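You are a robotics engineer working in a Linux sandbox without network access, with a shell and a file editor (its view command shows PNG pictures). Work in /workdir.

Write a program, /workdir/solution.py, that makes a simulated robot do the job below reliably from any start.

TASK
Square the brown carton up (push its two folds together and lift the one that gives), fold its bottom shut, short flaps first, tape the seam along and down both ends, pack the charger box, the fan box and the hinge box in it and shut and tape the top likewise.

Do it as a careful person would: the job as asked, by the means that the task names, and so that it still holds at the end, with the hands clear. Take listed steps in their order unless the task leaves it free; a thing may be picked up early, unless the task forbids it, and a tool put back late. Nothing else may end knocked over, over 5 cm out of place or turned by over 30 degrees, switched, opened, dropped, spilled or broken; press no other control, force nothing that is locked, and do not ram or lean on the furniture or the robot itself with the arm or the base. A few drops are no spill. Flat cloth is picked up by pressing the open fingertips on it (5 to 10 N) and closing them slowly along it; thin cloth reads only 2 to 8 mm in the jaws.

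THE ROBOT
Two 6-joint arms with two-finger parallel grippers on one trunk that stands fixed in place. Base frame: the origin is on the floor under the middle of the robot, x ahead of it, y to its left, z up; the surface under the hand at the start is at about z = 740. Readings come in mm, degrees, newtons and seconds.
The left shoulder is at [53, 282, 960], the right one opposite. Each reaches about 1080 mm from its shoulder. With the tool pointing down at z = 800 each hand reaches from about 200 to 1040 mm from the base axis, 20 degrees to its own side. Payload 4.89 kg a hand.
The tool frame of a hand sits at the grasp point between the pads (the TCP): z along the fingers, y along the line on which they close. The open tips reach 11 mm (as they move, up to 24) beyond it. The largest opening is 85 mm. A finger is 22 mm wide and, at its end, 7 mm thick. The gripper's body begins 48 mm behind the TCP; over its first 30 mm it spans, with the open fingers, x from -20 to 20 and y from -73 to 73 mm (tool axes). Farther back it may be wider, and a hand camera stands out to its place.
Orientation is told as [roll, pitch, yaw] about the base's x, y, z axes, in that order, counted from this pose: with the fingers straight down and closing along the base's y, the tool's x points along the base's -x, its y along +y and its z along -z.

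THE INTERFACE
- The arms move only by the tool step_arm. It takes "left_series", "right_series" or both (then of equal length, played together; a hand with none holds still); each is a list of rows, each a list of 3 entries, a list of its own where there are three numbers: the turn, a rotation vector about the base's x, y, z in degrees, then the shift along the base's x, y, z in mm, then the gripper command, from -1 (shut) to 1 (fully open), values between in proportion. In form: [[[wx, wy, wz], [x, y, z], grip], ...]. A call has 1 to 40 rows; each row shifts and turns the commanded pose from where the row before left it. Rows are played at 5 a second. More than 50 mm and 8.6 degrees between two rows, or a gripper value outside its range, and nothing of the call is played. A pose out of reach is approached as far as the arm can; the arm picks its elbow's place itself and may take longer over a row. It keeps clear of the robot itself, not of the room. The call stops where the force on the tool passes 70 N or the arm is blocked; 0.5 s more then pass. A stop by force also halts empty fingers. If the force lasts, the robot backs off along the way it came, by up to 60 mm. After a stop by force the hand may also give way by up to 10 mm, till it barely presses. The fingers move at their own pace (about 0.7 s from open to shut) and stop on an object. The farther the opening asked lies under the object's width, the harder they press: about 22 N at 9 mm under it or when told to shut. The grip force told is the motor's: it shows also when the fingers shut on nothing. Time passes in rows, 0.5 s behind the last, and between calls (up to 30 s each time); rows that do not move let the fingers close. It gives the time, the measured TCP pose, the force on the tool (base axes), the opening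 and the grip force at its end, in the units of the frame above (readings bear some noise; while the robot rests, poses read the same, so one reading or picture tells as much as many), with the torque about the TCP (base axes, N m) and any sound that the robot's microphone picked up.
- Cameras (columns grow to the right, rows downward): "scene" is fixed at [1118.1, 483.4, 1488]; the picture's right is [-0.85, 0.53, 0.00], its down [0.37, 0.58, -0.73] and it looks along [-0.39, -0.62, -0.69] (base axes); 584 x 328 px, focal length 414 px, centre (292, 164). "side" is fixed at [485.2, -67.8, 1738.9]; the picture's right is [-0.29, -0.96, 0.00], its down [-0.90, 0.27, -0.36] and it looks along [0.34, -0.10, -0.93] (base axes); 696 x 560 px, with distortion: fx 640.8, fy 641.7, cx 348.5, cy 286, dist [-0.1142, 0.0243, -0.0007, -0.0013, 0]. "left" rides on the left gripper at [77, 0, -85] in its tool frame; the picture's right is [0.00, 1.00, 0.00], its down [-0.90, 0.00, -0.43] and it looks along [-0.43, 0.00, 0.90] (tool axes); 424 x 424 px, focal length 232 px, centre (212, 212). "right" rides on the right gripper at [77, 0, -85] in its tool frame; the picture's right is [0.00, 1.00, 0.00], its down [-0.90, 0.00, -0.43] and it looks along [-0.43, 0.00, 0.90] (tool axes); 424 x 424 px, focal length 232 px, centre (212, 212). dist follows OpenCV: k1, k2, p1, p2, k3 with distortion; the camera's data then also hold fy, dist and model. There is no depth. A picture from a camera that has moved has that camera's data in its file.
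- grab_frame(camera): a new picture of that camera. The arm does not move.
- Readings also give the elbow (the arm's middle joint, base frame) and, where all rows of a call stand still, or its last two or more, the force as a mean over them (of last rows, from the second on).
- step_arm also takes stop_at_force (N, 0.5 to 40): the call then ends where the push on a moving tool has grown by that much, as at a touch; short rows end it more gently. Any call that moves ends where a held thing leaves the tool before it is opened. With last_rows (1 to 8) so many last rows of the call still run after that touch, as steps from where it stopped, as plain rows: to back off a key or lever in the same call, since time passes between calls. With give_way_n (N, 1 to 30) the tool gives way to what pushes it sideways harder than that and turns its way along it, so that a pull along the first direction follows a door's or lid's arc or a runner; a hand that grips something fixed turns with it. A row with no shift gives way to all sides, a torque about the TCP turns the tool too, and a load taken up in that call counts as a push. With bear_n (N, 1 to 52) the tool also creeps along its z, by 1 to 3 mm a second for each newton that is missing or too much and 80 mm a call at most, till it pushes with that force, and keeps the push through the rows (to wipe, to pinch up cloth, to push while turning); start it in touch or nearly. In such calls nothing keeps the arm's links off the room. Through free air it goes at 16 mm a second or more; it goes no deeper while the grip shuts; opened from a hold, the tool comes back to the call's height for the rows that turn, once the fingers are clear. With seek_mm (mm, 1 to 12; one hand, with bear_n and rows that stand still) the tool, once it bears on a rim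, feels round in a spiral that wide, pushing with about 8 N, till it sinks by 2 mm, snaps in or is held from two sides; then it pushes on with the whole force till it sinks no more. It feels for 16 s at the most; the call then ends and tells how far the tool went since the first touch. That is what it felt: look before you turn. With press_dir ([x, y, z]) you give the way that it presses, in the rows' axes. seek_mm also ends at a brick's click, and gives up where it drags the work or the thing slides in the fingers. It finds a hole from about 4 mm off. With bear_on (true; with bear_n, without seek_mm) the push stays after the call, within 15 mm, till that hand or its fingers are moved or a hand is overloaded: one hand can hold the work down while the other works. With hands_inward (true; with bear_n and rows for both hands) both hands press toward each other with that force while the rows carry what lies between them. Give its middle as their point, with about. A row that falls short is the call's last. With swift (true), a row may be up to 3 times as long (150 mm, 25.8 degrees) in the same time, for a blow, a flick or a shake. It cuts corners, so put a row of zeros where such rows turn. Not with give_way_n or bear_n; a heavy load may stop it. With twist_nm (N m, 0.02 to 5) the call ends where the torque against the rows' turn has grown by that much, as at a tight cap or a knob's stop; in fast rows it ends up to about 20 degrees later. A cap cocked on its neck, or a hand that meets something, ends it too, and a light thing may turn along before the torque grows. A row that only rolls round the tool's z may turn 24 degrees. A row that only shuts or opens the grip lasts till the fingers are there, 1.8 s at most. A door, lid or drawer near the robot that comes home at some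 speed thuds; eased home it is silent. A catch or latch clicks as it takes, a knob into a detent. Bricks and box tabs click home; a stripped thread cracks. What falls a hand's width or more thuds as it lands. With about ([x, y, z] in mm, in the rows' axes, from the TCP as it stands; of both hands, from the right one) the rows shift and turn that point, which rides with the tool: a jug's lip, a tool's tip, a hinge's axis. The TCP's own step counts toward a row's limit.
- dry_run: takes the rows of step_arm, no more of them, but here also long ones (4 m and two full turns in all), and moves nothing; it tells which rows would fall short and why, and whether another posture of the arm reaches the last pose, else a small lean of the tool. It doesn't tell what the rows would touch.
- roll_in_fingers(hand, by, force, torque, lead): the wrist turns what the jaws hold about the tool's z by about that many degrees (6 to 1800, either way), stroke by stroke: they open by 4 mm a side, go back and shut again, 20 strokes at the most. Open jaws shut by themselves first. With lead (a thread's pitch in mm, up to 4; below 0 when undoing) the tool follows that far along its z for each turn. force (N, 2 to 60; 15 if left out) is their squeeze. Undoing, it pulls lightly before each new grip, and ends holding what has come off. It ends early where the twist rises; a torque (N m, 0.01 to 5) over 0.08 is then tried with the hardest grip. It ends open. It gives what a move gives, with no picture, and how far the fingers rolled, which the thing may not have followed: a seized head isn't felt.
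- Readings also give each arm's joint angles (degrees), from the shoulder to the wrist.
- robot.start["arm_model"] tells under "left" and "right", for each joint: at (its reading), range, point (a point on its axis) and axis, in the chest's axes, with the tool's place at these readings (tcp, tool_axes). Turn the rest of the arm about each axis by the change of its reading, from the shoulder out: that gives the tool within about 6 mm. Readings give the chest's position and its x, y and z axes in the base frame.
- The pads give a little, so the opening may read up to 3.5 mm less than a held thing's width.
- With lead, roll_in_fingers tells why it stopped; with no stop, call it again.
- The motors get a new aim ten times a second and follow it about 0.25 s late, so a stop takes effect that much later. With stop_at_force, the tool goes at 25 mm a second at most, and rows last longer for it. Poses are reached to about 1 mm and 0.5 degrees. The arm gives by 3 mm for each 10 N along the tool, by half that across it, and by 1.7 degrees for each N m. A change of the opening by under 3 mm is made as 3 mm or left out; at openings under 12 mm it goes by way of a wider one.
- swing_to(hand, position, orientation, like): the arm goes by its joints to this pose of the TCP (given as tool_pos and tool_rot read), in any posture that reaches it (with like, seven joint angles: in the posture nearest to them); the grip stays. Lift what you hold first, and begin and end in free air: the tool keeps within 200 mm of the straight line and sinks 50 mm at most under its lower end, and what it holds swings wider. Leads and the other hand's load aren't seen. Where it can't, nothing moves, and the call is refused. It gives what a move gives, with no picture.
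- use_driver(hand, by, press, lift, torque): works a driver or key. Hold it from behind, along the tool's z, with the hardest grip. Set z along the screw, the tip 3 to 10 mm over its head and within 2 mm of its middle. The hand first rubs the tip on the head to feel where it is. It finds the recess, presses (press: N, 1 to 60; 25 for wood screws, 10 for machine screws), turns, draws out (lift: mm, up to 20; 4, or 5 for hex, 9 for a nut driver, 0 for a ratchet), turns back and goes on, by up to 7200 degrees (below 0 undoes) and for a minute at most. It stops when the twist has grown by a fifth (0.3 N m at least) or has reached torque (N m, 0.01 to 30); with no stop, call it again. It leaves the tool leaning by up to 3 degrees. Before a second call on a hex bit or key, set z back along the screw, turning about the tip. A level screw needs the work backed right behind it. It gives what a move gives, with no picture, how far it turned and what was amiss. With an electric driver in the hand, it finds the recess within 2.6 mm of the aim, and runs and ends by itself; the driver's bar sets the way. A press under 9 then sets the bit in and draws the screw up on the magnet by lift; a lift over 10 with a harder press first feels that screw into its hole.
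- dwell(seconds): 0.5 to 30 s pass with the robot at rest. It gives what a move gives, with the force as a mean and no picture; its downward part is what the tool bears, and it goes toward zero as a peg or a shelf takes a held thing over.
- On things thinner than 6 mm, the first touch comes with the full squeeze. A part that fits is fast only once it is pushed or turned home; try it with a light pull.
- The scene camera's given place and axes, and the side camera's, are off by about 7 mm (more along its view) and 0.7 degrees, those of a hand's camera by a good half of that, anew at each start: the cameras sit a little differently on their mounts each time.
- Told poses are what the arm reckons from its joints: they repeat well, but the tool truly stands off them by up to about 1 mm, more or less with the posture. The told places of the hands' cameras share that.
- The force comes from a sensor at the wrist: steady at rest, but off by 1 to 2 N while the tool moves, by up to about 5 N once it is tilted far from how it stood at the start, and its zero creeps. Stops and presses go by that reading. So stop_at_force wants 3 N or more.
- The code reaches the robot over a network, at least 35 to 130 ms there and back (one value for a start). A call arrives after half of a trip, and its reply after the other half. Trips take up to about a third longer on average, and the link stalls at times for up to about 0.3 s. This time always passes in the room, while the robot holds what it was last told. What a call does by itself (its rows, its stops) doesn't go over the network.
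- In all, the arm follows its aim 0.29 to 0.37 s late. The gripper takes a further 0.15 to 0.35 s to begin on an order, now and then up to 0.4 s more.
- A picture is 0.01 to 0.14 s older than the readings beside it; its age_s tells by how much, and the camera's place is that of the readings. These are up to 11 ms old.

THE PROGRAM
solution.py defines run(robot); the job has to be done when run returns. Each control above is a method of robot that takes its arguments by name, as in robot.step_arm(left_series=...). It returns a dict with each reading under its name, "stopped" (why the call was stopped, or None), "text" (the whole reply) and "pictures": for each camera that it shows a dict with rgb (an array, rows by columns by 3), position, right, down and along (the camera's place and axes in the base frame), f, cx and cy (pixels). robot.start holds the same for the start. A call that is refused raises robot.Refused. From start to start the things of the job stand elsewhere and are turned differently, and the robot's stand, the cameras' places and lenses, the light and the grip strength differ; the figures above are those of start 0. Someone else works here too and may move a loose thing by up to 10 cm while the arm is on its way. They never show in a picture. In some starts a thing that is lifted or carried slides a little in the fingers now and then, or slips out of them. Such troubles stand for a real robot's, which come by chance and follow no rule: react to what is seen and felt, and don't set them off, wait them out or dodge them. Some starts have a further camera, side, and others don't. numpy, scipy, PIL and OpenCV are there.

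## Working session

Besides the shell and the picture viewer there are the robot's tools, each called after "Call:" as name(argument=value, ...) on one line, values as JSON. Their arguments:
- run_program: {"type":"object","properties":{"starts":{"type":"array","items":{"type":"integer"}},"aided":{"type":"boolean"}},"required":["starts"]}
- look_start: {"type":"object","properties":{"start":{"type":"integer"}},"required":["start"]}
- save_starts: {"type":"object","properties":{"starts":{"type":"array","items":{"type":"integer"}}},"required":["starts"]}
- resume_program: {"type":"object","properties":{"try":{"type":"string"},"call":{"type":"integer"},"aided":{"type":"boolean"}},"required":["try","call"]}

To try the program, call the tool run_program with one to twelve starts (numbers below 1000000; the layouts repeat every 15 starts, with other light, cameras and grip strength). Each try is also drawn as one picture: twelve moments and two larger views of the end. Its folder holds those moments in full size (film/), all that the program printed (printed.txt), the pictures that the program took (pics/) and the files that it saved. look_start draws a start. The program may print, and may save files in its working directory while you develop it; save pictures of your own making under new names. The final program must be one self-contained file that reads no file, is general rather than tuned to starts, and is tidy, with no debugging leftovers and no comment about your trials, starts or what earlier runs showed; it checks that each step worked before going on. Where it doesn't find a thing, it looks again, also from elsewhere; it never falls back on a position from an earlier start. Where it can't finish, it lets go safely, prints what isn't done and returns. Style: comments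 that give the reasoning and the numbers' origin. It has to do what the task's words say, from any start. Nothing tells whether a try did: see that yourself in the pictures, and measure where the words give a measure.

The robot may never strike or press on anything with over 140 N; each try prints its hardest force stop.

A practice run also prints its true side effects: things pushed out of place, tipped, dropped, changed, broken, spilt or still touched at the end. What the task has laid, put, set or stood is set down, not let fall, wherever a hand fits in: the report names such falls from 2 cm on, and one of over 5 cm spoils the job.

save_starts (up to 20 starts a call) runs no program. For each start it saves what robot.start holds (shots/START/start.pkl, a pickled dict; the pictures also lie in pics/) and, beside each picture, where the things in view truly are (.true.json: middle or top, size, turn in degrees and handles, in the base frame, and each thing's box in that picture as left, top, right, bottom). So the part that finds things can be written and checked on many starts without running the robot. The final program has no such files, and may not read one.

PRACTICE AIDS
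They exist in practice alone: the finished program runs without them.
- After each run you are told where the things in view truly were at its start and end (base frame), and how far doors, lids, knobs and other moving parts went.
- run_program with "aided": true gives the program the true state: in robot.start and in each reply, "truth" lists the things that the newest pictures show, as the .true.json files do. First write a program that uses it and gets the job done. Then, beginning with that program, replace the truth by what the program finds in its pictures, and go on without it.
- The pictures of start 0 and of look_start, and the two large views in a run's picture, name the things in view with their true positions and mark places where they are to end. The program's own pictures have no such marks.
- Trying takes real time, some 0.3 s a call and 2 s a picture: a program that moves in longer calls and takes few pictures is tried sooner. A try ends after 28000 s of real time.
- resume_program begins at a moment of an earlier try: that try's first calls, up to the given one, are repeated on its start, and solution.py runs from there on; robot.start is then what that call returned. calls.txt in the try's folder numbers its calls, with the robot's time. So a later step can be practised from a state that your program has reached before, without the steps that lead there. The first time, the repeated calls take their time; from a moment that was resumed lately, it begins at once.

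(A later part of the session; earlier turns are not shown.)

Call:
run_program(starts=[1,2,4,6,8,10,12,14], aided=true)

```text
start 1: the program ran to its end; ended at 942 s after 402 calls; force stops 0; side effects: none; picture: runs/048_start1/film.png
truly, at the start (base frame, mm): brown carton middle [761.0, -295.0, 742.0], turned -61.0 degrees; charger box middle [675.0, -76.0, 758.0], turned 147.0 degrees; brown carton inside top [722.0, -317.0, 818.0], turned -61.0 degrees; fan box middle [847.0, -52.0, 752.0], turned 57.0 degrees; hinge box middle [996.0, -64.0, 753.0], turned 143.0 degrees; brown carton left bottom flap middle [670.0, -306.0, 748.0], turned to 0.0 degrees (shut 90.0, open 0.0); brown carton front bottom flap middle [684.0, -338.0, 742.0], turned to 0.0 degrees (shut 90.0, open 0.0); brown carton back bottom flap middle [757.0, -469.0, 751.0], turned to 0.0 degrees (shut 90.0, open 0.0); brown carton left wall middle [744.0, -264.0, 748.0], turned to 2.0 degrees (shut 90.0, open 0.0); green plug middle [836.0, 60.0, 746.0], turned 1.0 degrees; white plug middle [866.0, 84.0, 746.0], turned 1.0 degrees; brown carton back wall middle [834.0, -426.0, 751.0], turned to 178.0 degrees (shut 90.0, open 0.0)
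truly, at the end (base frame, mm): brown carton middle [725.0, -309.0, 895.0], turned -80.0 degrees; charger box middle [675.0, -76.0, 758.0], turned 147.0 degrees; brown carton inside top [769.0, -301.0, 819.0], turned -80.0 degrees; fan box middle [847.0, -52.0, 752.0], turned 57.0 degrees; hinge box middle [996.0, -64.0, 753.0], turned 143.0 degrees; brown carton front top flap middle [637.0, -324.0, 895.0], turned to 0.3 degrees (shut 90.0, open 0.0); brown carton front bottom flap middle [774.0, -300.0, 857.0], turned to 90.2 degrees (shut 90.0, open 0.0); brown carton right top flap middle [661.0, -434.0, 819.0], turned to 1.4 degrees (shut 90.0, open 0.0); brown carton left top flap middle [622.0, -216.0, 818.0], turned to 1.4 degrees (shut 90.0, open 0.0); brown carton right wall middle [745.0, -420.0, 819.0], turned to 89.0 degrees (shut 90.0, open 0.0); brown carton left wall middle [705.0, -200.0, 818.0], turned to 89.0 degrees (shut 90.0, open 0.0); brown carton left bottom flap middle [757.0, -229.0, 819.0], turned to 90.7 degrees (shut 90.0, open 0.0); brown carton back bottom flap middle [775.0, -302.0, 780.0], turned to 90.3 degrees (shut 90.0, open 0.0); brown carton back top flap middle [638.0, -327.0, 743.0], turned to 1.2 degrees (shut 90.0, open 0.0); brown carton back wall middle [725.0, -311.0, 742.0], turned to 91.0 degrees (shut 90.0, open 0.0); green plug middle [836.0, 60.0, 746.0], turned 1.0 degrees
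truly, parts that move: brown carton left bottom flap turns from 90 (shut) to 0 (open) degrees: 0 at the start, 0 to 157.5 on the way, 90.7 at the end; brown carton front bottom flap turns from 90 (shut) to 0 (open) degrees: 0 at the start, 0 to 90.5 on the way, 90.2 at the end; brown carton back bottom flap turns from 90 (shut) to 0 (open) degrees: 0 at the start, 0 to 90.6 on the way, 90.3 at the end; brown carton left wall turns from 90 (shut) to 0 (open) degrees: 2 at the start, 2 to 135 on the way, 89 at the end; brown carton back wall turns from 90 (shut) to 0 (open) degrees: 178 at the start, 45 to 178 on the way, 91 at the end; brown carton left top flap turns from 90 (shut) to 0 (open) degrees: 0 at the start, 0 to 2 on the way, 1.4 at the end; brown carton back top flap turns from 90 (shut) to 0 (open) degrees: -0 at the start, -2.8 to 1.8 on the way, 1.2 at the end; brown carton front top flap turns from 90 (shut) to 0 (open) degrees: 0 at the start, -0.3 to 2 on the way, 0.3 at the end
!! turning the carton over: the carton is not as it should be #189 see_carton<tip_to<turn_over
!! turning the carton over: the carton does not go over #269 tip_to<turn_over<g
!! turning the carton over: the carton does not go over #352 tip_to<turn_over<g
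!! turning the carton over: the carton is not as it should be #399 see_carton<tip_to<turn_over
FAILED turning the carton over

start 2: the program ran to its end; ended at 1157 s after 475 calls; force stops 0; side effects: none; picture: runs/048_start2/film.png
truly, at the start (base frame, mm): brown carton middle [795.0, -165.0, 742.0], turned -90.0 degrees; charger box middle [680.0, 5.0, 758.0], turned -7.0 degrees; brown carton inside top [750.0, -165.0, 818.0], turned -90.0 degrees; fan box middle [820.0, 25.0, 752.0], turned 0.0 degrees; hinge box middle [942.0, 69.0, 753.0], turned 162.0 degrees; brown carton back bottom flap middle [706.0, -315.0, 751.0], turned to 0.0 degrees (shut 90.0, open 0.0); brown carton right bottom flap middle [710.0, -350.0, 744.0], turned to -0.0 degrees (shut 90.0, open 0.0); green plug middle [836.0, 160.0, 746.0], turned 1.0 degrees; brown carton front bottom flap middle [706.0, -165.0, 742.0], turned to 0.0 degrees (shut 90.0, open 0.0); brown carton left bottom flap middle [710.0, -130.0, 748.0], turned to 0.0 degrees (shut 90.0, open 0.0); brown carton back wall middle [795.0, -315.0, 751.0], turned to 178.0 degrees (shut 90.0, open 0.0); white plug middle [866.0, 184.0, 746.0], turned 1.0 degrees; red plug middle [894.0, 152.0, 747.0], turned 179.0 degrees; yellow plug middle [926.0, 184.0, 746.0], turned 1.0 degrees; brown carton left wall middle [795.0, -130.0, 748.0], turned to 2.0 degrees (shut 90.0, open 0.0)
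truly, at the end (base frame, mm): charger box middle [680.0, 5.0, 758.0], turned -7.0 degrees; brown carton inside top [606.0, -270.0, 818.0], turned -80.0 degrees; fan box middle [820.0, 25.0, 752.0], turned 0.0 degrees; hinge box middle [942.0, 69.0, 753.0], turned 162.0 degrees; brown carton back top flap middle [738.0, -250.0, 895.0], turned to 0.9 degrees (shut 90.0, open 0.0); brown carton back wall middle [651.0, -265.0, 895.0], turned to 91.5 degrees (shut 90.0, open 0.0); brown carton back bottom flap middle [601.0, -274.0, 857.0], turned to 90.0 degrees (shut 90.0, open 0.0); brown carton left top flap middle [714.0, -139.0, 819.0], turned to 1.5 degrees (shut 90.0, open 0.0); brown carton right top flap middle [754.0, -358.0, 818.0], turned to 1.3 degrees (shut 90.0, open 0.0); brown carton left wall middle [630.0, -153.0, 819.0], turned to 88.5 degrees (shut 90.0, open 0.0); brown carton right wall middle [670.0, -374.0, 819.0], turned to 88.5 degrees (shut 90.0, open 0.0); brown carton right bottom flap middle [617.0, -344.0, 819.0], turned to 89.8 degrees (shut 90.0, open 0.0); brown carton left bottom flap middle [593.0, -199.0, 818.0], turned to 92.3 degrees (shut 90.0, open 0.0); brown carton front bottom flap middle [600.0, -271.0, 780.0], turned to 90.1 degrees (shut 90.0, open 0.0); brown carton front top flap middle [737.0, -246.0, 742.0], turned to 1.0 degrees (shut 90.0, open 0.0); green plug middle [836.0, 160.0, 746.0], turned 1.0 degrees
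truly, parts that move: brown carton back bottom flap turns from 90 (shut) to 0 (open) degrees: 0 at the start, 0 to 90.4 on the way, 90 at the end; brown carton right bottom flap turns from 90 (shut) to 0 (open) degrees: -0 at the start, -0 to 156.3 on the way, 89.8 at the end; brown carton front bottom flap turns from 90 (shut) to 0 (open) degrees: 0 at the start, 0 to 90.5 on the way, 90.1 at the end; brown carton left bottom flap turns from 90 (shut) to 0 (open) degrees: 0 at the start, 0 to 160.7 on the way, 92.3 at the end; brown carton back wall turns from 90 (shut) to 0 (open) degrees: 178 at the start, 45 to 178 on the way, 91.5 at the end; brown carton left wall turns from 90 (shut) to 0 (open) degrees: 2 at the start, 2 to 135 on the way, 88.5 at the end; brown carton left top flap turns from 90 (shut) to 0 (open) degrees: 0 at the start, 0 to 5.2 on the way, 1.5 at the end; brown carton back top flap turns from 90 (shut) to 0 (open) degrees: 0 at the start, -0.5 to 1.1 on the way, 0.9 at the end
!! turning the carton over: the carton does not go over #240 tip_to<turn_over<g
!! turning the carton over: the carton is not as it should be #314 see_carton<tip_to<turn_over
!! turning the carton over: the carton does not go over #386 tip_to<turn_over<g
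!! turning the carton over: the carton does not go over #472 tip_to<turn_over<g
FAILED turning the carton over

start 4: the program ran to its end; ended at 953 s after 398 calls; force stops 0; side effects: none; picture: runs/048_start4/film.png
truly, at the start (base frame, mm): brown carton middle [845.0, -165.0, 742.0], turned -90.0 degrees; charger box middle [725.0, -16.0, 758.0], turned 10.0 degrees; brown carton inside top [800.0, -165.0, 818.0], turned -90.0 degrees; fan box middle [852.0, 29.0, 752.0], turned 67.0 degrees; hinge box middle [1011.0, 12.0, 753.0], turned -82.0 degrees; brown carton back bottom flap middle [756.0, -315.0, 751.0], turned to 0.0 degrees (shut 90.0, open 0.0); brown carton front bottom flap middle [756.0, -165.0, 742.0], turned to 0.0 degrees (shut 90.0, open 0.0); brown carton left bottom flap middle [760.0, -130.0, 748.0], turned to 0.0 degrees (shut 90.0, open 0.0); green plug middle [886.0, 160.0, 746.0], turned 1.0 degrees; brown carton back wall middle [845.0, -315.0, 751.0], turned to 178.0 degrees (shut 90.0, open 0.0); white plug middle [916.0, 184.0, 746.0], turned 1.0 degrees
truly, at the end (base frame, mm): charger box middle [719.0, 59.0, 758.0], turned 14.0 degrees; brown carton inside top [640.0, -269.0, 818.0], turned -81.0 degrees; fan box middle [852.0, 29.0, 752.0], turned 67.0 degrees; hinge box middle [1011.0, 12.0, 753.0], turned -82.0 degrees; brown carton back top flap middle [772.0, -250.0, 895.0], turned to 0.7 degrees (shut 90.0, open 0.0); brown carton back wall middle [685.0, -264.0, 895.0], turned to 91.3 degrees (shut 90.0, open 0.0); brown carton back bottom flap middle [635.0, -273.0, 857.0], turned to 90.1 degrees (shut 90.0, open 0.0); brown carton left top flap middle [750.0, -140.0, 819.0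], turned to 1.5 degrees (shut 90.0, open 0.0); brown carton right top flap middle [786.0, -358.0, 818.0], turned to 1.4 degrees (shut 90.0, open 0.0); brown carton left wall middle [666.0, -153.0, 819.0], turned to 88.7 degrees (shut 90.0, open 0.0); brown carton right wall middle [703.0, -373.0, 819.0], turned to 88.7 degrees (shut 90.0, open 0.0); brown carton left bottom flap middle [630.0, -197.0, 818.0], turned to 96.5 degrees (shut 90.0, open 0.0); brown carton front bottom flap middle [634.0, -270.0, 780.0], turned to 90.0 degrees (shut 90.0, open 0.0); brown carton front top flap middle [772.0, -247.0, 742.0], turned to 0.6 degrees (shut 90.0, open 0.0); green plug middle [886.0, 160.0, 746.0], turned 1.0 degrees; white plug middle [916.0, 184.0, 746.0], turned 1.0 degrees
truly, parts that move: brown carton back bottom flap turns from 90 (shut) to 0 (open) degrees: 0 at the start, 0 to 90.4 on the way, 90.1 at the end; brown carton front bottom flap turns from 90 (shut) to 0 (open) degrees: 0 at the start, 0 to 90.4 on the way, 90 at the end; brown carton left bottom flap turns from 90 (shut) to 0 (open) degrees: 0 at the start, 0 to 167.9 on the way, 96.5 at the end; brown carton back wall turns from 90 (shut) to 0 (open) degrees: 178 at the start, 45 to 178 on the way, 91.3 at the end; brown carton left wall turns from 90 (shut) to 0 (open) degrees: 2 at the start, 2 to 135 on the way, 88.7 at the end; brown carton left top flap turns from 90 (shut) to 0 (open) degrees: 0 at the start, 0 to 6.1 on the way, 1.5 at the end; brown carton back top flap turns from 90 (shut) to 0 (open) degrees: 0 at the start, -0.2 to 0.9 on the way, 0.7 at the end; brown carton front top flap turns from 90 (shut) to 0 (open) degrees: 0 at the start, -0.1 to 1.5 on the way, 0.6 at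 the end
!! turning the carton over: the carton does not go over #236 tip_to<turn_over<g
!! turning the carton over: the carton is not as it should be #251 see_carton<tip_to<turn_over
!! turning the carton over: the carton does not go over #323 tip_to<turn_over<g
!! turning the carton over: the carton does not go over #395 tip_to<turn_over<g
FAILED turning the carton over

start 6: the program ran to its end; ended at 816 s after 361 calls; force stops 0; side effects: none; picture: runs/048_start6/film.png
truly, at the start (base frame, mm): brown carton middle [820.0, -227.0, 742.0], turned -116.0 degrees; charger box middle [820.0, -4.0, 758.0], turned 86.0 degrees; brown carton inside top [780.0, -207.0, 818.0], turned -116.0 degrees; fan box middle [685.0, -36.0, 752.0], turned 35.0 degrees; hinge box middle [938.0, -6.0, 753.0], turned 77.0 degrees; brown carton back bottom flap middle [673.0, -321.0, 751.0], turned to 0.0 degrees (shut 90.0, open 0.0); brown carton back wall middle [753.0, -361.0, 751.0], turned to 178.0 degrees (shut 90.0, open 0.0); brown carton front bottom flap middle [740.0, -187.0, 742.0], turned to 0.0 degrees (shut 90.0, open 0.0); green plug middle [836.0, 160.0, 746.0], turned 1.0 degrees; brown carton back top flap middle [832.0, -401.0, 751.0], turned to 0.0 degrees (shut 90.0, open 0.0); brown carton left bottom flap middle [759.0, -158.0, 748.0], turned to 0.0 degrees (shut 90.0, open 0.0); white plug middle [866.0, 184.0, 746.0], turned 1.0 degrees; brown carton left wall middle [835.0, -196.0, 748.0], turned to 2.0 degrees (shut 90.0, open 0.0); red plug middle [894.0, 152.0, 747.0], turned 179.0 degrees; red tape gun middle [789.0, -579.0, 769.0], turned 7.0 degrees; yellow plug middle [926.0, 184.0, 746.0], turned 1.0 degrees
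truly, at the end (base frame, mm): charger box middle [820.0, -4.0, 758.0], turned 86.0 degrees; brown carton inside top [608.0, -279.0, 818.0], turned -80.0 degrees; fan box middle [685.0, -36.0, 752.0], turned 35.0 degrees; hinge box middle [938.0, -6.0, 753.0], turned 77.0 degrees; brown carton back wall middle [652.0, -274.0, 895.0], turned to 91.1 degrees (shut 90.0, open 0.0); brown carton back bottom flap middle [603.0, -283.0, 857.0], turned to 90.2 degrees (shut 90.0, open 0.0); brown carton back top flap middle [740.0, -258.0, 895.0], turned to 0.9 degrees (shut 90.0, open 0.0); brown carton left bottom flap middle [596.0, -208.0, 818.0], turned to 94.2 degrees (shut 90.0, open 0.0); brown carton right wall middle [672.0, -383.0, 819.0], turned to 88.9 degrees (shut 90.0, open 0.0); brown carton left wall middle [632.0, -163.0, 819.0], turned to 88.9 degrees (shut 90.0, open 0.0); brown carton left top flap middle [716.0, -149.0, 819.0], turned to 1.5 degrees (shut 90.0, open 0.0); brown carton front bottom flap middle [602.0, -280.0, 780.0], turned to 90.3 degrees (shut 90.0, open 0.0); green plug middle [836.0, 160.0, 746.0], turned 1.0 degrees; brown carton right top flap middle [755.0, -367.0, 818.0], turned to 1.4 degrees (shut 90.0, open 0.0); white plug middle [866.0, 184.0, 746.0], turned 1.0 degrees; red plug middle [894.0, 152.0, 747.0], turned 179.0 degrees
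truly, parts that move: brown carton back bottom flap turns from 90 (shut) to 0 (open) degrees: 0 at the start, 0 to 90.4 on the way, 90.2 at the end; brown carton back wall turns from 90 (shut) to 0 (open) degrees: 178 at the start, 45 to 178 on the way, 91.1 at the end; brown carton front bottom flap turns from 90 (shut) to 0 (open) degrees: 0 at the start, 0 to 90.5 on the way, 90.3 at the end; brown carton back top flap turns from 90 (shut) to 0 (open) degrees: 0 at the start, -0.3 to 1.7 on the way, 0.9 at the end; brown carton left bottom flap turns from 90 (shut) to 0 (open) degrees: 0 at the start, 0 to 164.1 on the way, 94.2 at the end; brown carton left wall turns from 90 (shut) to 0 (open) degrees: 2 at the start, 2 to 135 on the way, 88.9 at the end; brown carton left top flap turns from 90 (shut) to 0 (open) degrees: 0 at the start, 0 to 7.3 on the way, 1.5 at the end; brown carton front top flap turns from 90 (shut) to 0 (open) degrees: 0 at the start, 0 to 1.7 on the way, 0.7 at the end
!! turning the carton over: the carton is not as it should be #188 see_carton<tip_to<turn_over
!! turning the carton over: the carton is not as it should be #203 see_carton<tip_to<turn_over
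!! turning the carton over: the carton does not go over #275 tip_to<turn_over<g
!! turning the carton over: the carton does not go over #358 tip_to<turn_over<g
FAILED turning the carton over

start 8: the program ran to its end; ended at 897 s after 405 calls; force stops 0; side effects: none; picture: runs/048_start8/film.png
truly, at the start (base frame, mm): brown carton middle [805.0, -181.0, 742.0], turned -88.0 degrees; charger box middle [729.0, 41.0, 758.0], turned -157.0 degrees; brown carton inside top [761.0, -183.0, 818.0], turned -88.0 degrees; fan box middle [862.0, 31.0, 752.0], turned 8.0 degrees; hinge box middle [1016.0, 48.0, 753.0], turned -34.0 degrees; brown carton back bottom flap middle [722.0, -335.0, 751.0], turned to 0.0 degrees (shut 90.0, open 0.0); brown carton back wall middle [811.0, -331.0, 751.0], turned to 178.0 degrees (shut 90.0, open 0.0); brown carton back top flap middle [900.0, -327.0, 751.0], turned to 0.0 degrees (shut 90.0, open 0.0); brown carton front bottom flap middle [716.0, -185.0, 742.0], turned to 0.0 degrees (shut 90.0, open 0.0); brown carton left bottom flap middle [719.0, -150.0, 748.0], turned to 0.0 degrees (shut 90.0, open 0.0); red tape gun middle [866.0, -613.0, 769.0], turned 25.0 degrees; brown carton left wall middle [804.0, -146.0, 748.0], turned to 2.0 degrees (shut 90.0, open 0.0); brown carton front top flap middle [894.0, -178.0, 742.0], turned to 0.0 degrees (shut 90.0, open 0.0); brown carton left top flap middle [889.0, -143.0, 748.0], turned to 0.0 degrees (shut 90.0, open 0.0)
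truly, at the end (base frame, mm): brown carton middle [832.0, -236.0, 792.0], turned -81.0 degrees; charger box middle [729.0, 41.0, 758.0], turned -157.0 degrees; brown carton inside top [757.0, -248.0, 748.0], turned -81.0 degrees; fan box middle [862.0, 31.0, 752.0], turned 8.0 degrees; hinge box middle [1016.0, 48.0, 753.0], turned -34.0 degrees; brown carton front top flap middle [832.0, -236.0, 881.0], turned to 0.5 degrees (shut 90.0, open 0.0); brown carton back top flap middle [682.0, -264.0, 881.0], turned to 1.1 degrees (shut 90.0, open 0.0); brown carton right top flap middle [775.0, -359.0, 877.0], turned to 1.4 degrees (shut 90.0, open 0.0); brown carton left top flap middle [739.0, -140.0, 877.0], turned to 1.4 degrees (shut 90.0, open 0.0); brown carton back wall middle [681.0, -264.0, 792.0], turned to 91.3 degrees (shut 90.0, open 0.0); brown carton right wall middle [775.0, -360.0, 792.0], turned to 88.7 degrees (shut 90.0, open 0.0); brown carton left wall middle [739.0, -140.0, 792.0], turned to 88.7 degrees (shut 90.0, open 0.0); brown carton left bottom flap middle [746.0, -177.0, 749.0], turned to 94.3 degrees (shut 90.0, open 0.0); brown carton front bottom flap middle [795.0, -242.0, 742.0], turned to 90.3 degrees (shut 90.0, open 0.0); brown carton back bottom flap middle [719.0, -258.0, 742.0], turned to 90.2 degrees (shut 90.0, open 0.0); brown carton right bottom flap middle [768.0, -323.0, 746.0], turned to 90.3 degrees (shut 90.0, open 0.0)
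truly, parts that move: brown carton back bottom flap turns from 90 (shut) to 0 (open) degrees: 0 at the start, 0 to 90.4 on the way, 90.2 at the end; brown carton back wall turns from 90 (shut) to 0 (open) degrees: 178 at the start, 45 to 178 on the way, 91.3 at the end; brown carton back top flap turns from 90 (shut) to 0 (open) degrees: 0 at the start, -0.1 to 1.1 on the way, 1.1 at the end; brown carton front bottom flap turns from 90 (shut) to 0 (open) degrees: 0 at the start, 0 to 90.6 on the way, 90.3 at the end; brown carton left bottom flap turns from 90 (shut) to 0 (open) degrees: 0 at the start, 0 to 164.3 on the way, 94.3 at the end; brown carton left wall turns from 90 (shut) to 0 (open) degrees: 2 at the start, 2 to 135 on the way, 88.7 at the end; brown carton front top flap turns from 90 (shut) to 0 (open) degrees: 0 at the start, 0 to 1.1 on the way, 0.5 at the end; brown carton left top flap turns from 90 (shut) to 0 (open) degrees: 0 at the start, 0 to 8 on the way, 1.4 at the end
!! taping the bottom: the tape gun is not well in the hand #106 lay_tape<tape<g
!! turning the carton over: the carton is not as it should be #233 see_carton<tip_to<turn_over
!! turning the carton over: the carton is not as it should be #248 see_carton<tip_to<turn_over
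!! turning the carton over: the carton is not as it should be #316 see_carton<tip_to<turn_over
!! turning the carton over: the carton does not go over #402 tip_to<turn_over<g
FAILED turning the carton over

start 10: the program ran to its end; ended at 944 s after 416 calls; force stops 0; side effects: none; picture: runs/048_start10/film.png
truly, at the start (base frame, mm): brown carton middle [790.0, -234.0, 742.0], turned -75.0 degrees; charger box middle [712.0, -14.0, 758.0], turned -91.0 degrees; brown carton inside top [747.0, -246.0, 818.0], turned -75.0 degrees; fan box middle [803.0, -52.0, 752.0], turned 168.0 degrees; hinge box middle [951.0, -35.0, 753.0], turned 127.0 degrees; brown carton front bottom flap middle [704.0, -257.0, 742.0], turned to 0.0 degrees (shut 90.0, open 0.0); brown carton left bottom flap middle [699.0, -222.0, 748.0], turned to 0.0 degrees (shut 90.0, open 0.0); brown carton back bottom flap middle [743.0, -402.0, 751.0], turned to 0.0 degrees (shut 90.0, open 0.0); brown carton left wall middle [781.0, -200.0, 748.0], turned to 2.0 degrees (shut 90.0, open 0.0); brown carton back wall middle [829.0, -379.0, 751.0], turned to 178.0 degrees (shut 90.0, open 0.0); brown carton left top flap middle [863.0, -178.0, 748.0], turned to 0.0 degrees (shut 90.0, open 0.0); brown carton front top flap middle [876.0, -211.0, 742.0], turned to 0.0 degrees (shut 90.0, open 0.0); brown carton back top flap middle [914.0, -356.0, 751.0], turned to 0.0 degrees (shut 90.0, open 0.0); green plug middle [886.0, 110.0, 746.0], turned 1.0 degrees; white plug middle [916.0, 134.0, 746.0], turned 1.0 degrees
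truly, at the end (base frame, mm): brown carton middle [750.0, -269.0, 895.0], turned -80.0 degrees; charger box middle [712.0, -14.0, 758.0], turned -91.0 degrees; brown carton inside top [794.0, -261.0, 819.0], turned -80.0 degrees; fan box middle [803.0, -52.0, 752.0], turned 168.0 degrees; hinge box middle [951.0, -35.0, 753.0], turned 127.0 degrees; brown carton front top flap middle [662.0, -285.0, 895.0], turned to 0.3 degrees (shut 90.0, open 0.0); brown carton front bottom flap middle [799.0, -260.0, 857.0], turned to 90.2 degrees (shut 90.0, open 0.0); brown carton right top flap middle [686.0, -395.0, 819.0], turned to 1.4 degrees (shut 90.0, open 0.0); brown carton left top flap middle [647.0, -177.0, 818.0], turned to 1.4 degrees (shut 90.0, open 0.0); brown carton right wall middle [770.0, -380.0, 819.0], turned to 89.1 degrees (shut 90.0, open 0.0); brown carton left wall middle [730.0, -160.0, 818.0], turned to 89.1 degrees (shut 90.0, open 0.0); brown carton left bottom flap middle [780.0, -190.0, 819.0], turned to 93.8 degrees (shut 90.0, open 0.0); brown carton back bottom flap middle [800.0, -262.0, 780.0], turned to 90.2 degrees (shut 90.0, open 0.0); brown carton back top flap middle [663.0, -287.0, 742.0], turned to 0.8 degrees (shut 90.0, open 0.0); brown carton back wall middle [750.0, -272.0, 742.0], turned to 90.9 degrees (shut 90.0, open 0.0); green plug middle [886.0, 110.0, 746.0], turned 1.0 degrees
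truly, parts that move: brown carton front bottom flap turns from 90 (shut) to 0 (open) degrees: 0 at the start, 0 to 90.5 on the way, 90.2 at the end; brown carton left bottom flap turns from 90 (shut) to 0 (open) degrees: 0 at the start, 0 to 163.2 on the way, 93.8 at the end; brown carton back bottom flap turns from 90 (shut) to 0 (open) degrees: 0 at the start, 0 to 90.4 on the way, 90.2 at the end; brown carton left wall turns from 90 (shut) to 0 (open) degrees: 2 at the start, 2 to 135 on the way, 89.1 at the end; brown carton back wall turns from 90 (shut) to 0 (open) degrees: 178 at the start, 45 to 178 on the way, 90.9 at the end; brown carton left top flap turns from 90 (shut) to 0 (open) degrees: 0 at the start, 0 to 6.9 on the way, 1.4 at the end; brown carton front top flap turns from 90 (shut) to 0 (open) degrees: 0 at the start, 0 to 1.9 on the way, 0.3 at the end; brown carton back top flap turns from 90 (shut) to 0 (open) degrees: 0 at the start, -0.7 to 0.8 on the way, 0.8 at the end
!! turning the carton over: the carton is not as it should be #240 see_carton<tip_to<turn_over
!! turning the carton over: the carton is not as it should be #316 see_carton<tip_to<turn_over
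!! turning the carton over: the carton is not as it should be #398 see_carton<tip_to<turn_over
!! turning the carton over: the carton is not as it should be #413 see_carton<tip_to<turn_over
FAILED turning the carton over

start 12: the program ran to its end; ended at 815 s after 363 calls; force stops 0; side effects: none; picture: runs/048_start12/film.png
truly, at the start (base frame, mm): brown carton middle [815.0, -164.0, 742.0], turned -87.0 degrees; charger box middle [663.0, 12.0, 758.0], turned 98.0 degrees; brown carton inside top [770.0, -166.0, 818.0], turned -87.0 degrees; fan box middle [776.0, 17.0, 752.0], turned 101.0 degrees; hinge box middle [955.0, 66.0, 753.0], turned -172.0 degrees; brown carton back bottom flap middle [733.0, -318.0, 751.0], turned to 0.0 degrees (shut 90.0, open 0.0); green plug middle [836.0, 160.0, 746.0], turned 1.0 degrees; white plug middle [866.0, 184.0, 746.0], turned 1.0 degrees; brown carton back wall middle [822.0, -314.0, 751.0], turned to 178.0 degrees (shut 90.0, open 0.0); brown carton front bottom flap middle [726.0, -168.0, 742.0], turned to 0.0 degrees (shut 90.0, open 0.0); red plug middle [894.0, 152.0, 747.0], turned 179.0 degrees; brown carton left bottom flap middle [728.0, -133.0, 748.0], turned to 0.0 degrees (shut 90.0, open 0.0); yellow plug middle [926.0, 184.0, 746.0], turned 1.0 degrees; brown carton left wall middle [813.0, -129.0, 748.0], turned to 2.0 degrees (shut 90.0, open 0.0); blue plug middle [956.0, 152.0, 747.0], turned 1.0 degrees; brown carton back top flap middle [911.0, -309.0, 751.0], turned to 0.0 degrees (shut 90.0, open 0.0)
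truly, at the end (base frame, mm): brown carton middle [725.0, -250.0, 895.0], turned -79.0 degrees; charger box middle [663.0, 12.0, 758.0], turned 98.0 degrees; brown carton inside top [769.0, -242.0, 819.0], turned -79.0 degrees; fan box middle [776.0, 17.0, 752.0], turned 101.0 degrees; hinge box middle [955.0, 66.0, 753.0], turned -172.0 degrees; brown carton front top flap middle [638.0, -266.0, 895.0], turned to 0.7 degrees (shut 90.0, open 0.0); brown carton front bottom flap middle [775.0, -241.0, 857.0], turned to 90.1 degrees (shut 90.0, open 0.0); brown carton right top flap middle [662.0, -376.0, 819.0], turned to 1.1 degrees (shut 90.0, open 0.0); brown carton left top flap middle [621.0, -158.0, 818.0], turned to 1.5 degrees (shut 90.0, open 0.0); brown carton right wall middle [746.0, -362.0, 819.0], turned to 88.6 degrees (shut 90.0, open 0.0); brown carton left wall middle [705.0, -142.0, 818.0], turned to 88.6 degrees (shut 90.0, open 0.0); brown carton left bottom flap middle [754.0, -171.0, 819.0], turned to 96.3 degrees (shut 90.0, open 0.0); brown carton back bottom flap middle [775.0, -244.0, 780.0], turned to 90.1 degrees (shut 90.0, open 0.0); brown carton back top flap middle [638.0, -270.0, 742.0], turned to 1.1 degrees (shut 90.0, open 0.0); brown carton back wall middle [726.0, -253.0, 742.0], turned to 91.4 degrees (shut 90.0, open 0.0); green plug middle [836.0, 160.0, 746.0], turned 1.0 degrees
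truly, parts that move: brown carton back bottom flap turns from 90 (shut) to 0 (open) degrees: 0 at the start, 0 to 90.3 on the way, 90.1 at the end; brown carton back wall turns from 90 (shut) to 0 (open) degrees: 178 at the start, 45 to 178 on the way, 91.4 at the end; brown carton front bottom flap turns from 90 (shut) to 0 (open) degrees: 0 at the start, 0 to 90.3 on the way, 90.1 at the end; brown carton left bottom flap turns from 90 (shut) to 0 (open) degrees: 0 at the start, 0 to 167.5 on the way, 96.3 at the end; brown carton left wall turns from 90 (shut) to 0 (open) degrees: 2 at the start, 2 to 135 on the way, 88.6 at the end; brown carton back top flap turns from 90 (shut) to 0 (open) degrees: 0 at the start, -0.4 to 1.6 on the way, 1.1 at the end; brown carton left top flap turns from 90 (shut) to 0 (open) degrees: 0 at the start, 0 to 1.9 on the way, 1.5 at the end; brown carton front top flap turns from 90 (shut) to 0 (open) degrees: 0 at the start, 0 to 1.9 on the way, 0.7 at the end
!! turning the carton over: the carton is not as it should be #248 see_carton<tip_to<turn_over
!! turning the carton over: the carton is not as it should be #330 see_carton<tip_to<turn_over
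!! turning the carton over: the carton is not as it should be #345 see_carton<tip_to<turn_over
!! turning the carton over: the carton is not as it should be #360 see_carton<tip_to<turn_over
FAILED turning the carton over

start 14: the program ran to its end; ended at 964 s after 409 calls; force stops 0; side effects: none; picture: runs/048_start14/film.png
truly, at the start (base frame, mm): brown carton middle [779.0, -266.0, 742.0], turned -99.0 degrees; charger box middle [711.0, -48.0, 758.0], turned -74.0 degrees; brown carton inside top [735.0, -259.0, 818.0], turned -99.0 degrees; fan box middle [869.0, -68.0, 752.0], turned -28.0 degrees; hinge box middle [961.0, 25.0, 753.0], turned 176.0 degrees; brown carton back bottom flap middle [668.0, -401.0, 751.0], turned to 0.0 degrees (shut 90.0, open 0.0); brown carton front bottom flap middle [691.0, -253.0, 742.0], turned to 0.0 degrees (shut 90.0, open 0.0); brown carton left bottom flap middle [700.0, -218.0, 748.0], turned to 0.0 degrees (shut 90.0, open 0.0); brown carton back wall middle [756.0, -414.0, 751.0], turned to 178.0 degrees (shut 90.0, open 0.0); green plug middle [836.0, 110.0, 746.0], turned 1.0 degrees; brown carton left wall middle [784.0, -232.0, 748.0], turned to 2.0 degrees (shut 90.0, open 0.0); white plug middle [866.0, 134.0, 746.0], turned 1.0 degrees; brown carton back top flap middle [844.0, -428.0, 751.0], turned to 0.0 degrees (shut 90.0, open 0.0)
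truly, at the end (base frame, mm): brown carton middle [651.0, -301.0, 742.0], turned -80.0 degrees; charger box middle [711.0, -48.0, 758.0], turned -74.0 degrees; fan box middle [869.0, -68.0, 752.0], turned -28.0 degrees; hinge box middle [961.0, 25.0, 753.0], turned 176.0 degrees; brown carton back top flap middle [739.0, -288.0, 895.0], turned to 1.0 degrees (shut 90.0, open 0.0); brown carton back wall middle [652.0, -303.0, 895.0], turned to 91.0 degrees (shut 90.0, open 0.0); brown carton back bottom flap middle [602.0, -312.0, 857.0], turned to 90.2 degrees (shut 90.0, open 0.0); brown carton left top flap middle [717.0, -178.0, 819.0], turned to 1.5 degrees (shut 90.0, open 0.0); brown carton right top flap middle [754.0, -397.0, 818.0], turned to 1.4 degrees (shut 90.0, open 0.0); brown carton left wall middle [633.0, -192.0, 819.0], turned to 89.0 degrees (shut 90.0, open 0.0); brown carton right wall middle [671.0, -412.0, 819.0], turned to 89.0 degrees (shut 90.0, open 0.0); brown carton left bottom flap middle [596.0, -237.0, 818.0], turned to 94.7 degrees (shut 90.0, open 0.0); brown carton front bottom flap middle [602.0, -309.0, 780.0], turned to 90.2 degrees (shut 90.0, open 0.0); brown carton front top flap middle [739.0, -286.0, 743.0], turned to 1.3 degrees (shut 90.0, open 0.0); green plug middle [836.0, 110.0, 746.0], turned 1.0 degrees; white plug middle [866.0, 134.0, 746.0], turned 1.0 degrees
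truly, parts that move: brown carton back bottom flap turns from 90 (shut) to 0 (open) degrees: 0 at the start, 0 to 90.5 on the way, 90.2 at the end; brown carton front bottom flap turns from 90 (shut) to 0 (open) degrees: 0 at the start, 0 to 90.6 on the way, 90.2 at the end; brown carton left bottom flap turns from 90 (shut) to 0 (open) degrees: 0 at the start, 0 to 164.9 on the way, 94.7 at the end; brown carton back wall turns from 90 (shut) to 0 (open) degrees: 178 at the start, 45 to 178 on the way, 91 at the end; brown carton left wall turns from 90 (shut) to 0 (open) degrees: 2 at the start, 2 to 135 on the way, 89 at the end; brown carton back top flap turns from 90 (shut) to 0 (open) degrees: 0 at the start, -0.3 to 1.3 on the way, 1 at the end; brown carton left top flap turns from 90 (shut) to 0 (open) degrees: 0 at the start, 0 to 6.2 on the way, 1.5 at the end; brown carton front top flap turns from 90 (shut) to 0 (open) degrees: 0 at the start, 0 to 2.1 on the way, 1.3 at the end
!! turning the carton over: the carton does not go over #247 tip_to<turn_over<g
!! turning the carton over: the carton is not as it should be #262 see_carton<tip_to<turn_over
!! turning the carton over: the carton does not go over #334 tip_to<turn_over<g
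!! turning the carton over: the carton does not go over #406 tip_to<turn_over<g
FAILED turning the carton over
```

```bash
cd /workdir && ls runs | tail -12 && wc -l src/*.py
```

```text
044_start3
045_start2
046_start2
047_start2
048_start1
048_start10
048_start12
048_start14
048_start2
048_start4
048_start6
048_start8
  125 src/a_base.py
   57 src/b_kin.py
  119 src/c_arms.py
  154 src/d_view.py
  165 src/e_things.py
  107 src/f_poses.py
  120 src/g_bench.py
  179 src/h_square.py
  108 src/i_turn.py
   82 src/j_fold.py
  149 src/k_tape.py
  139 src/l_pack.py
   39 src/z_run.py
 1543 total
```

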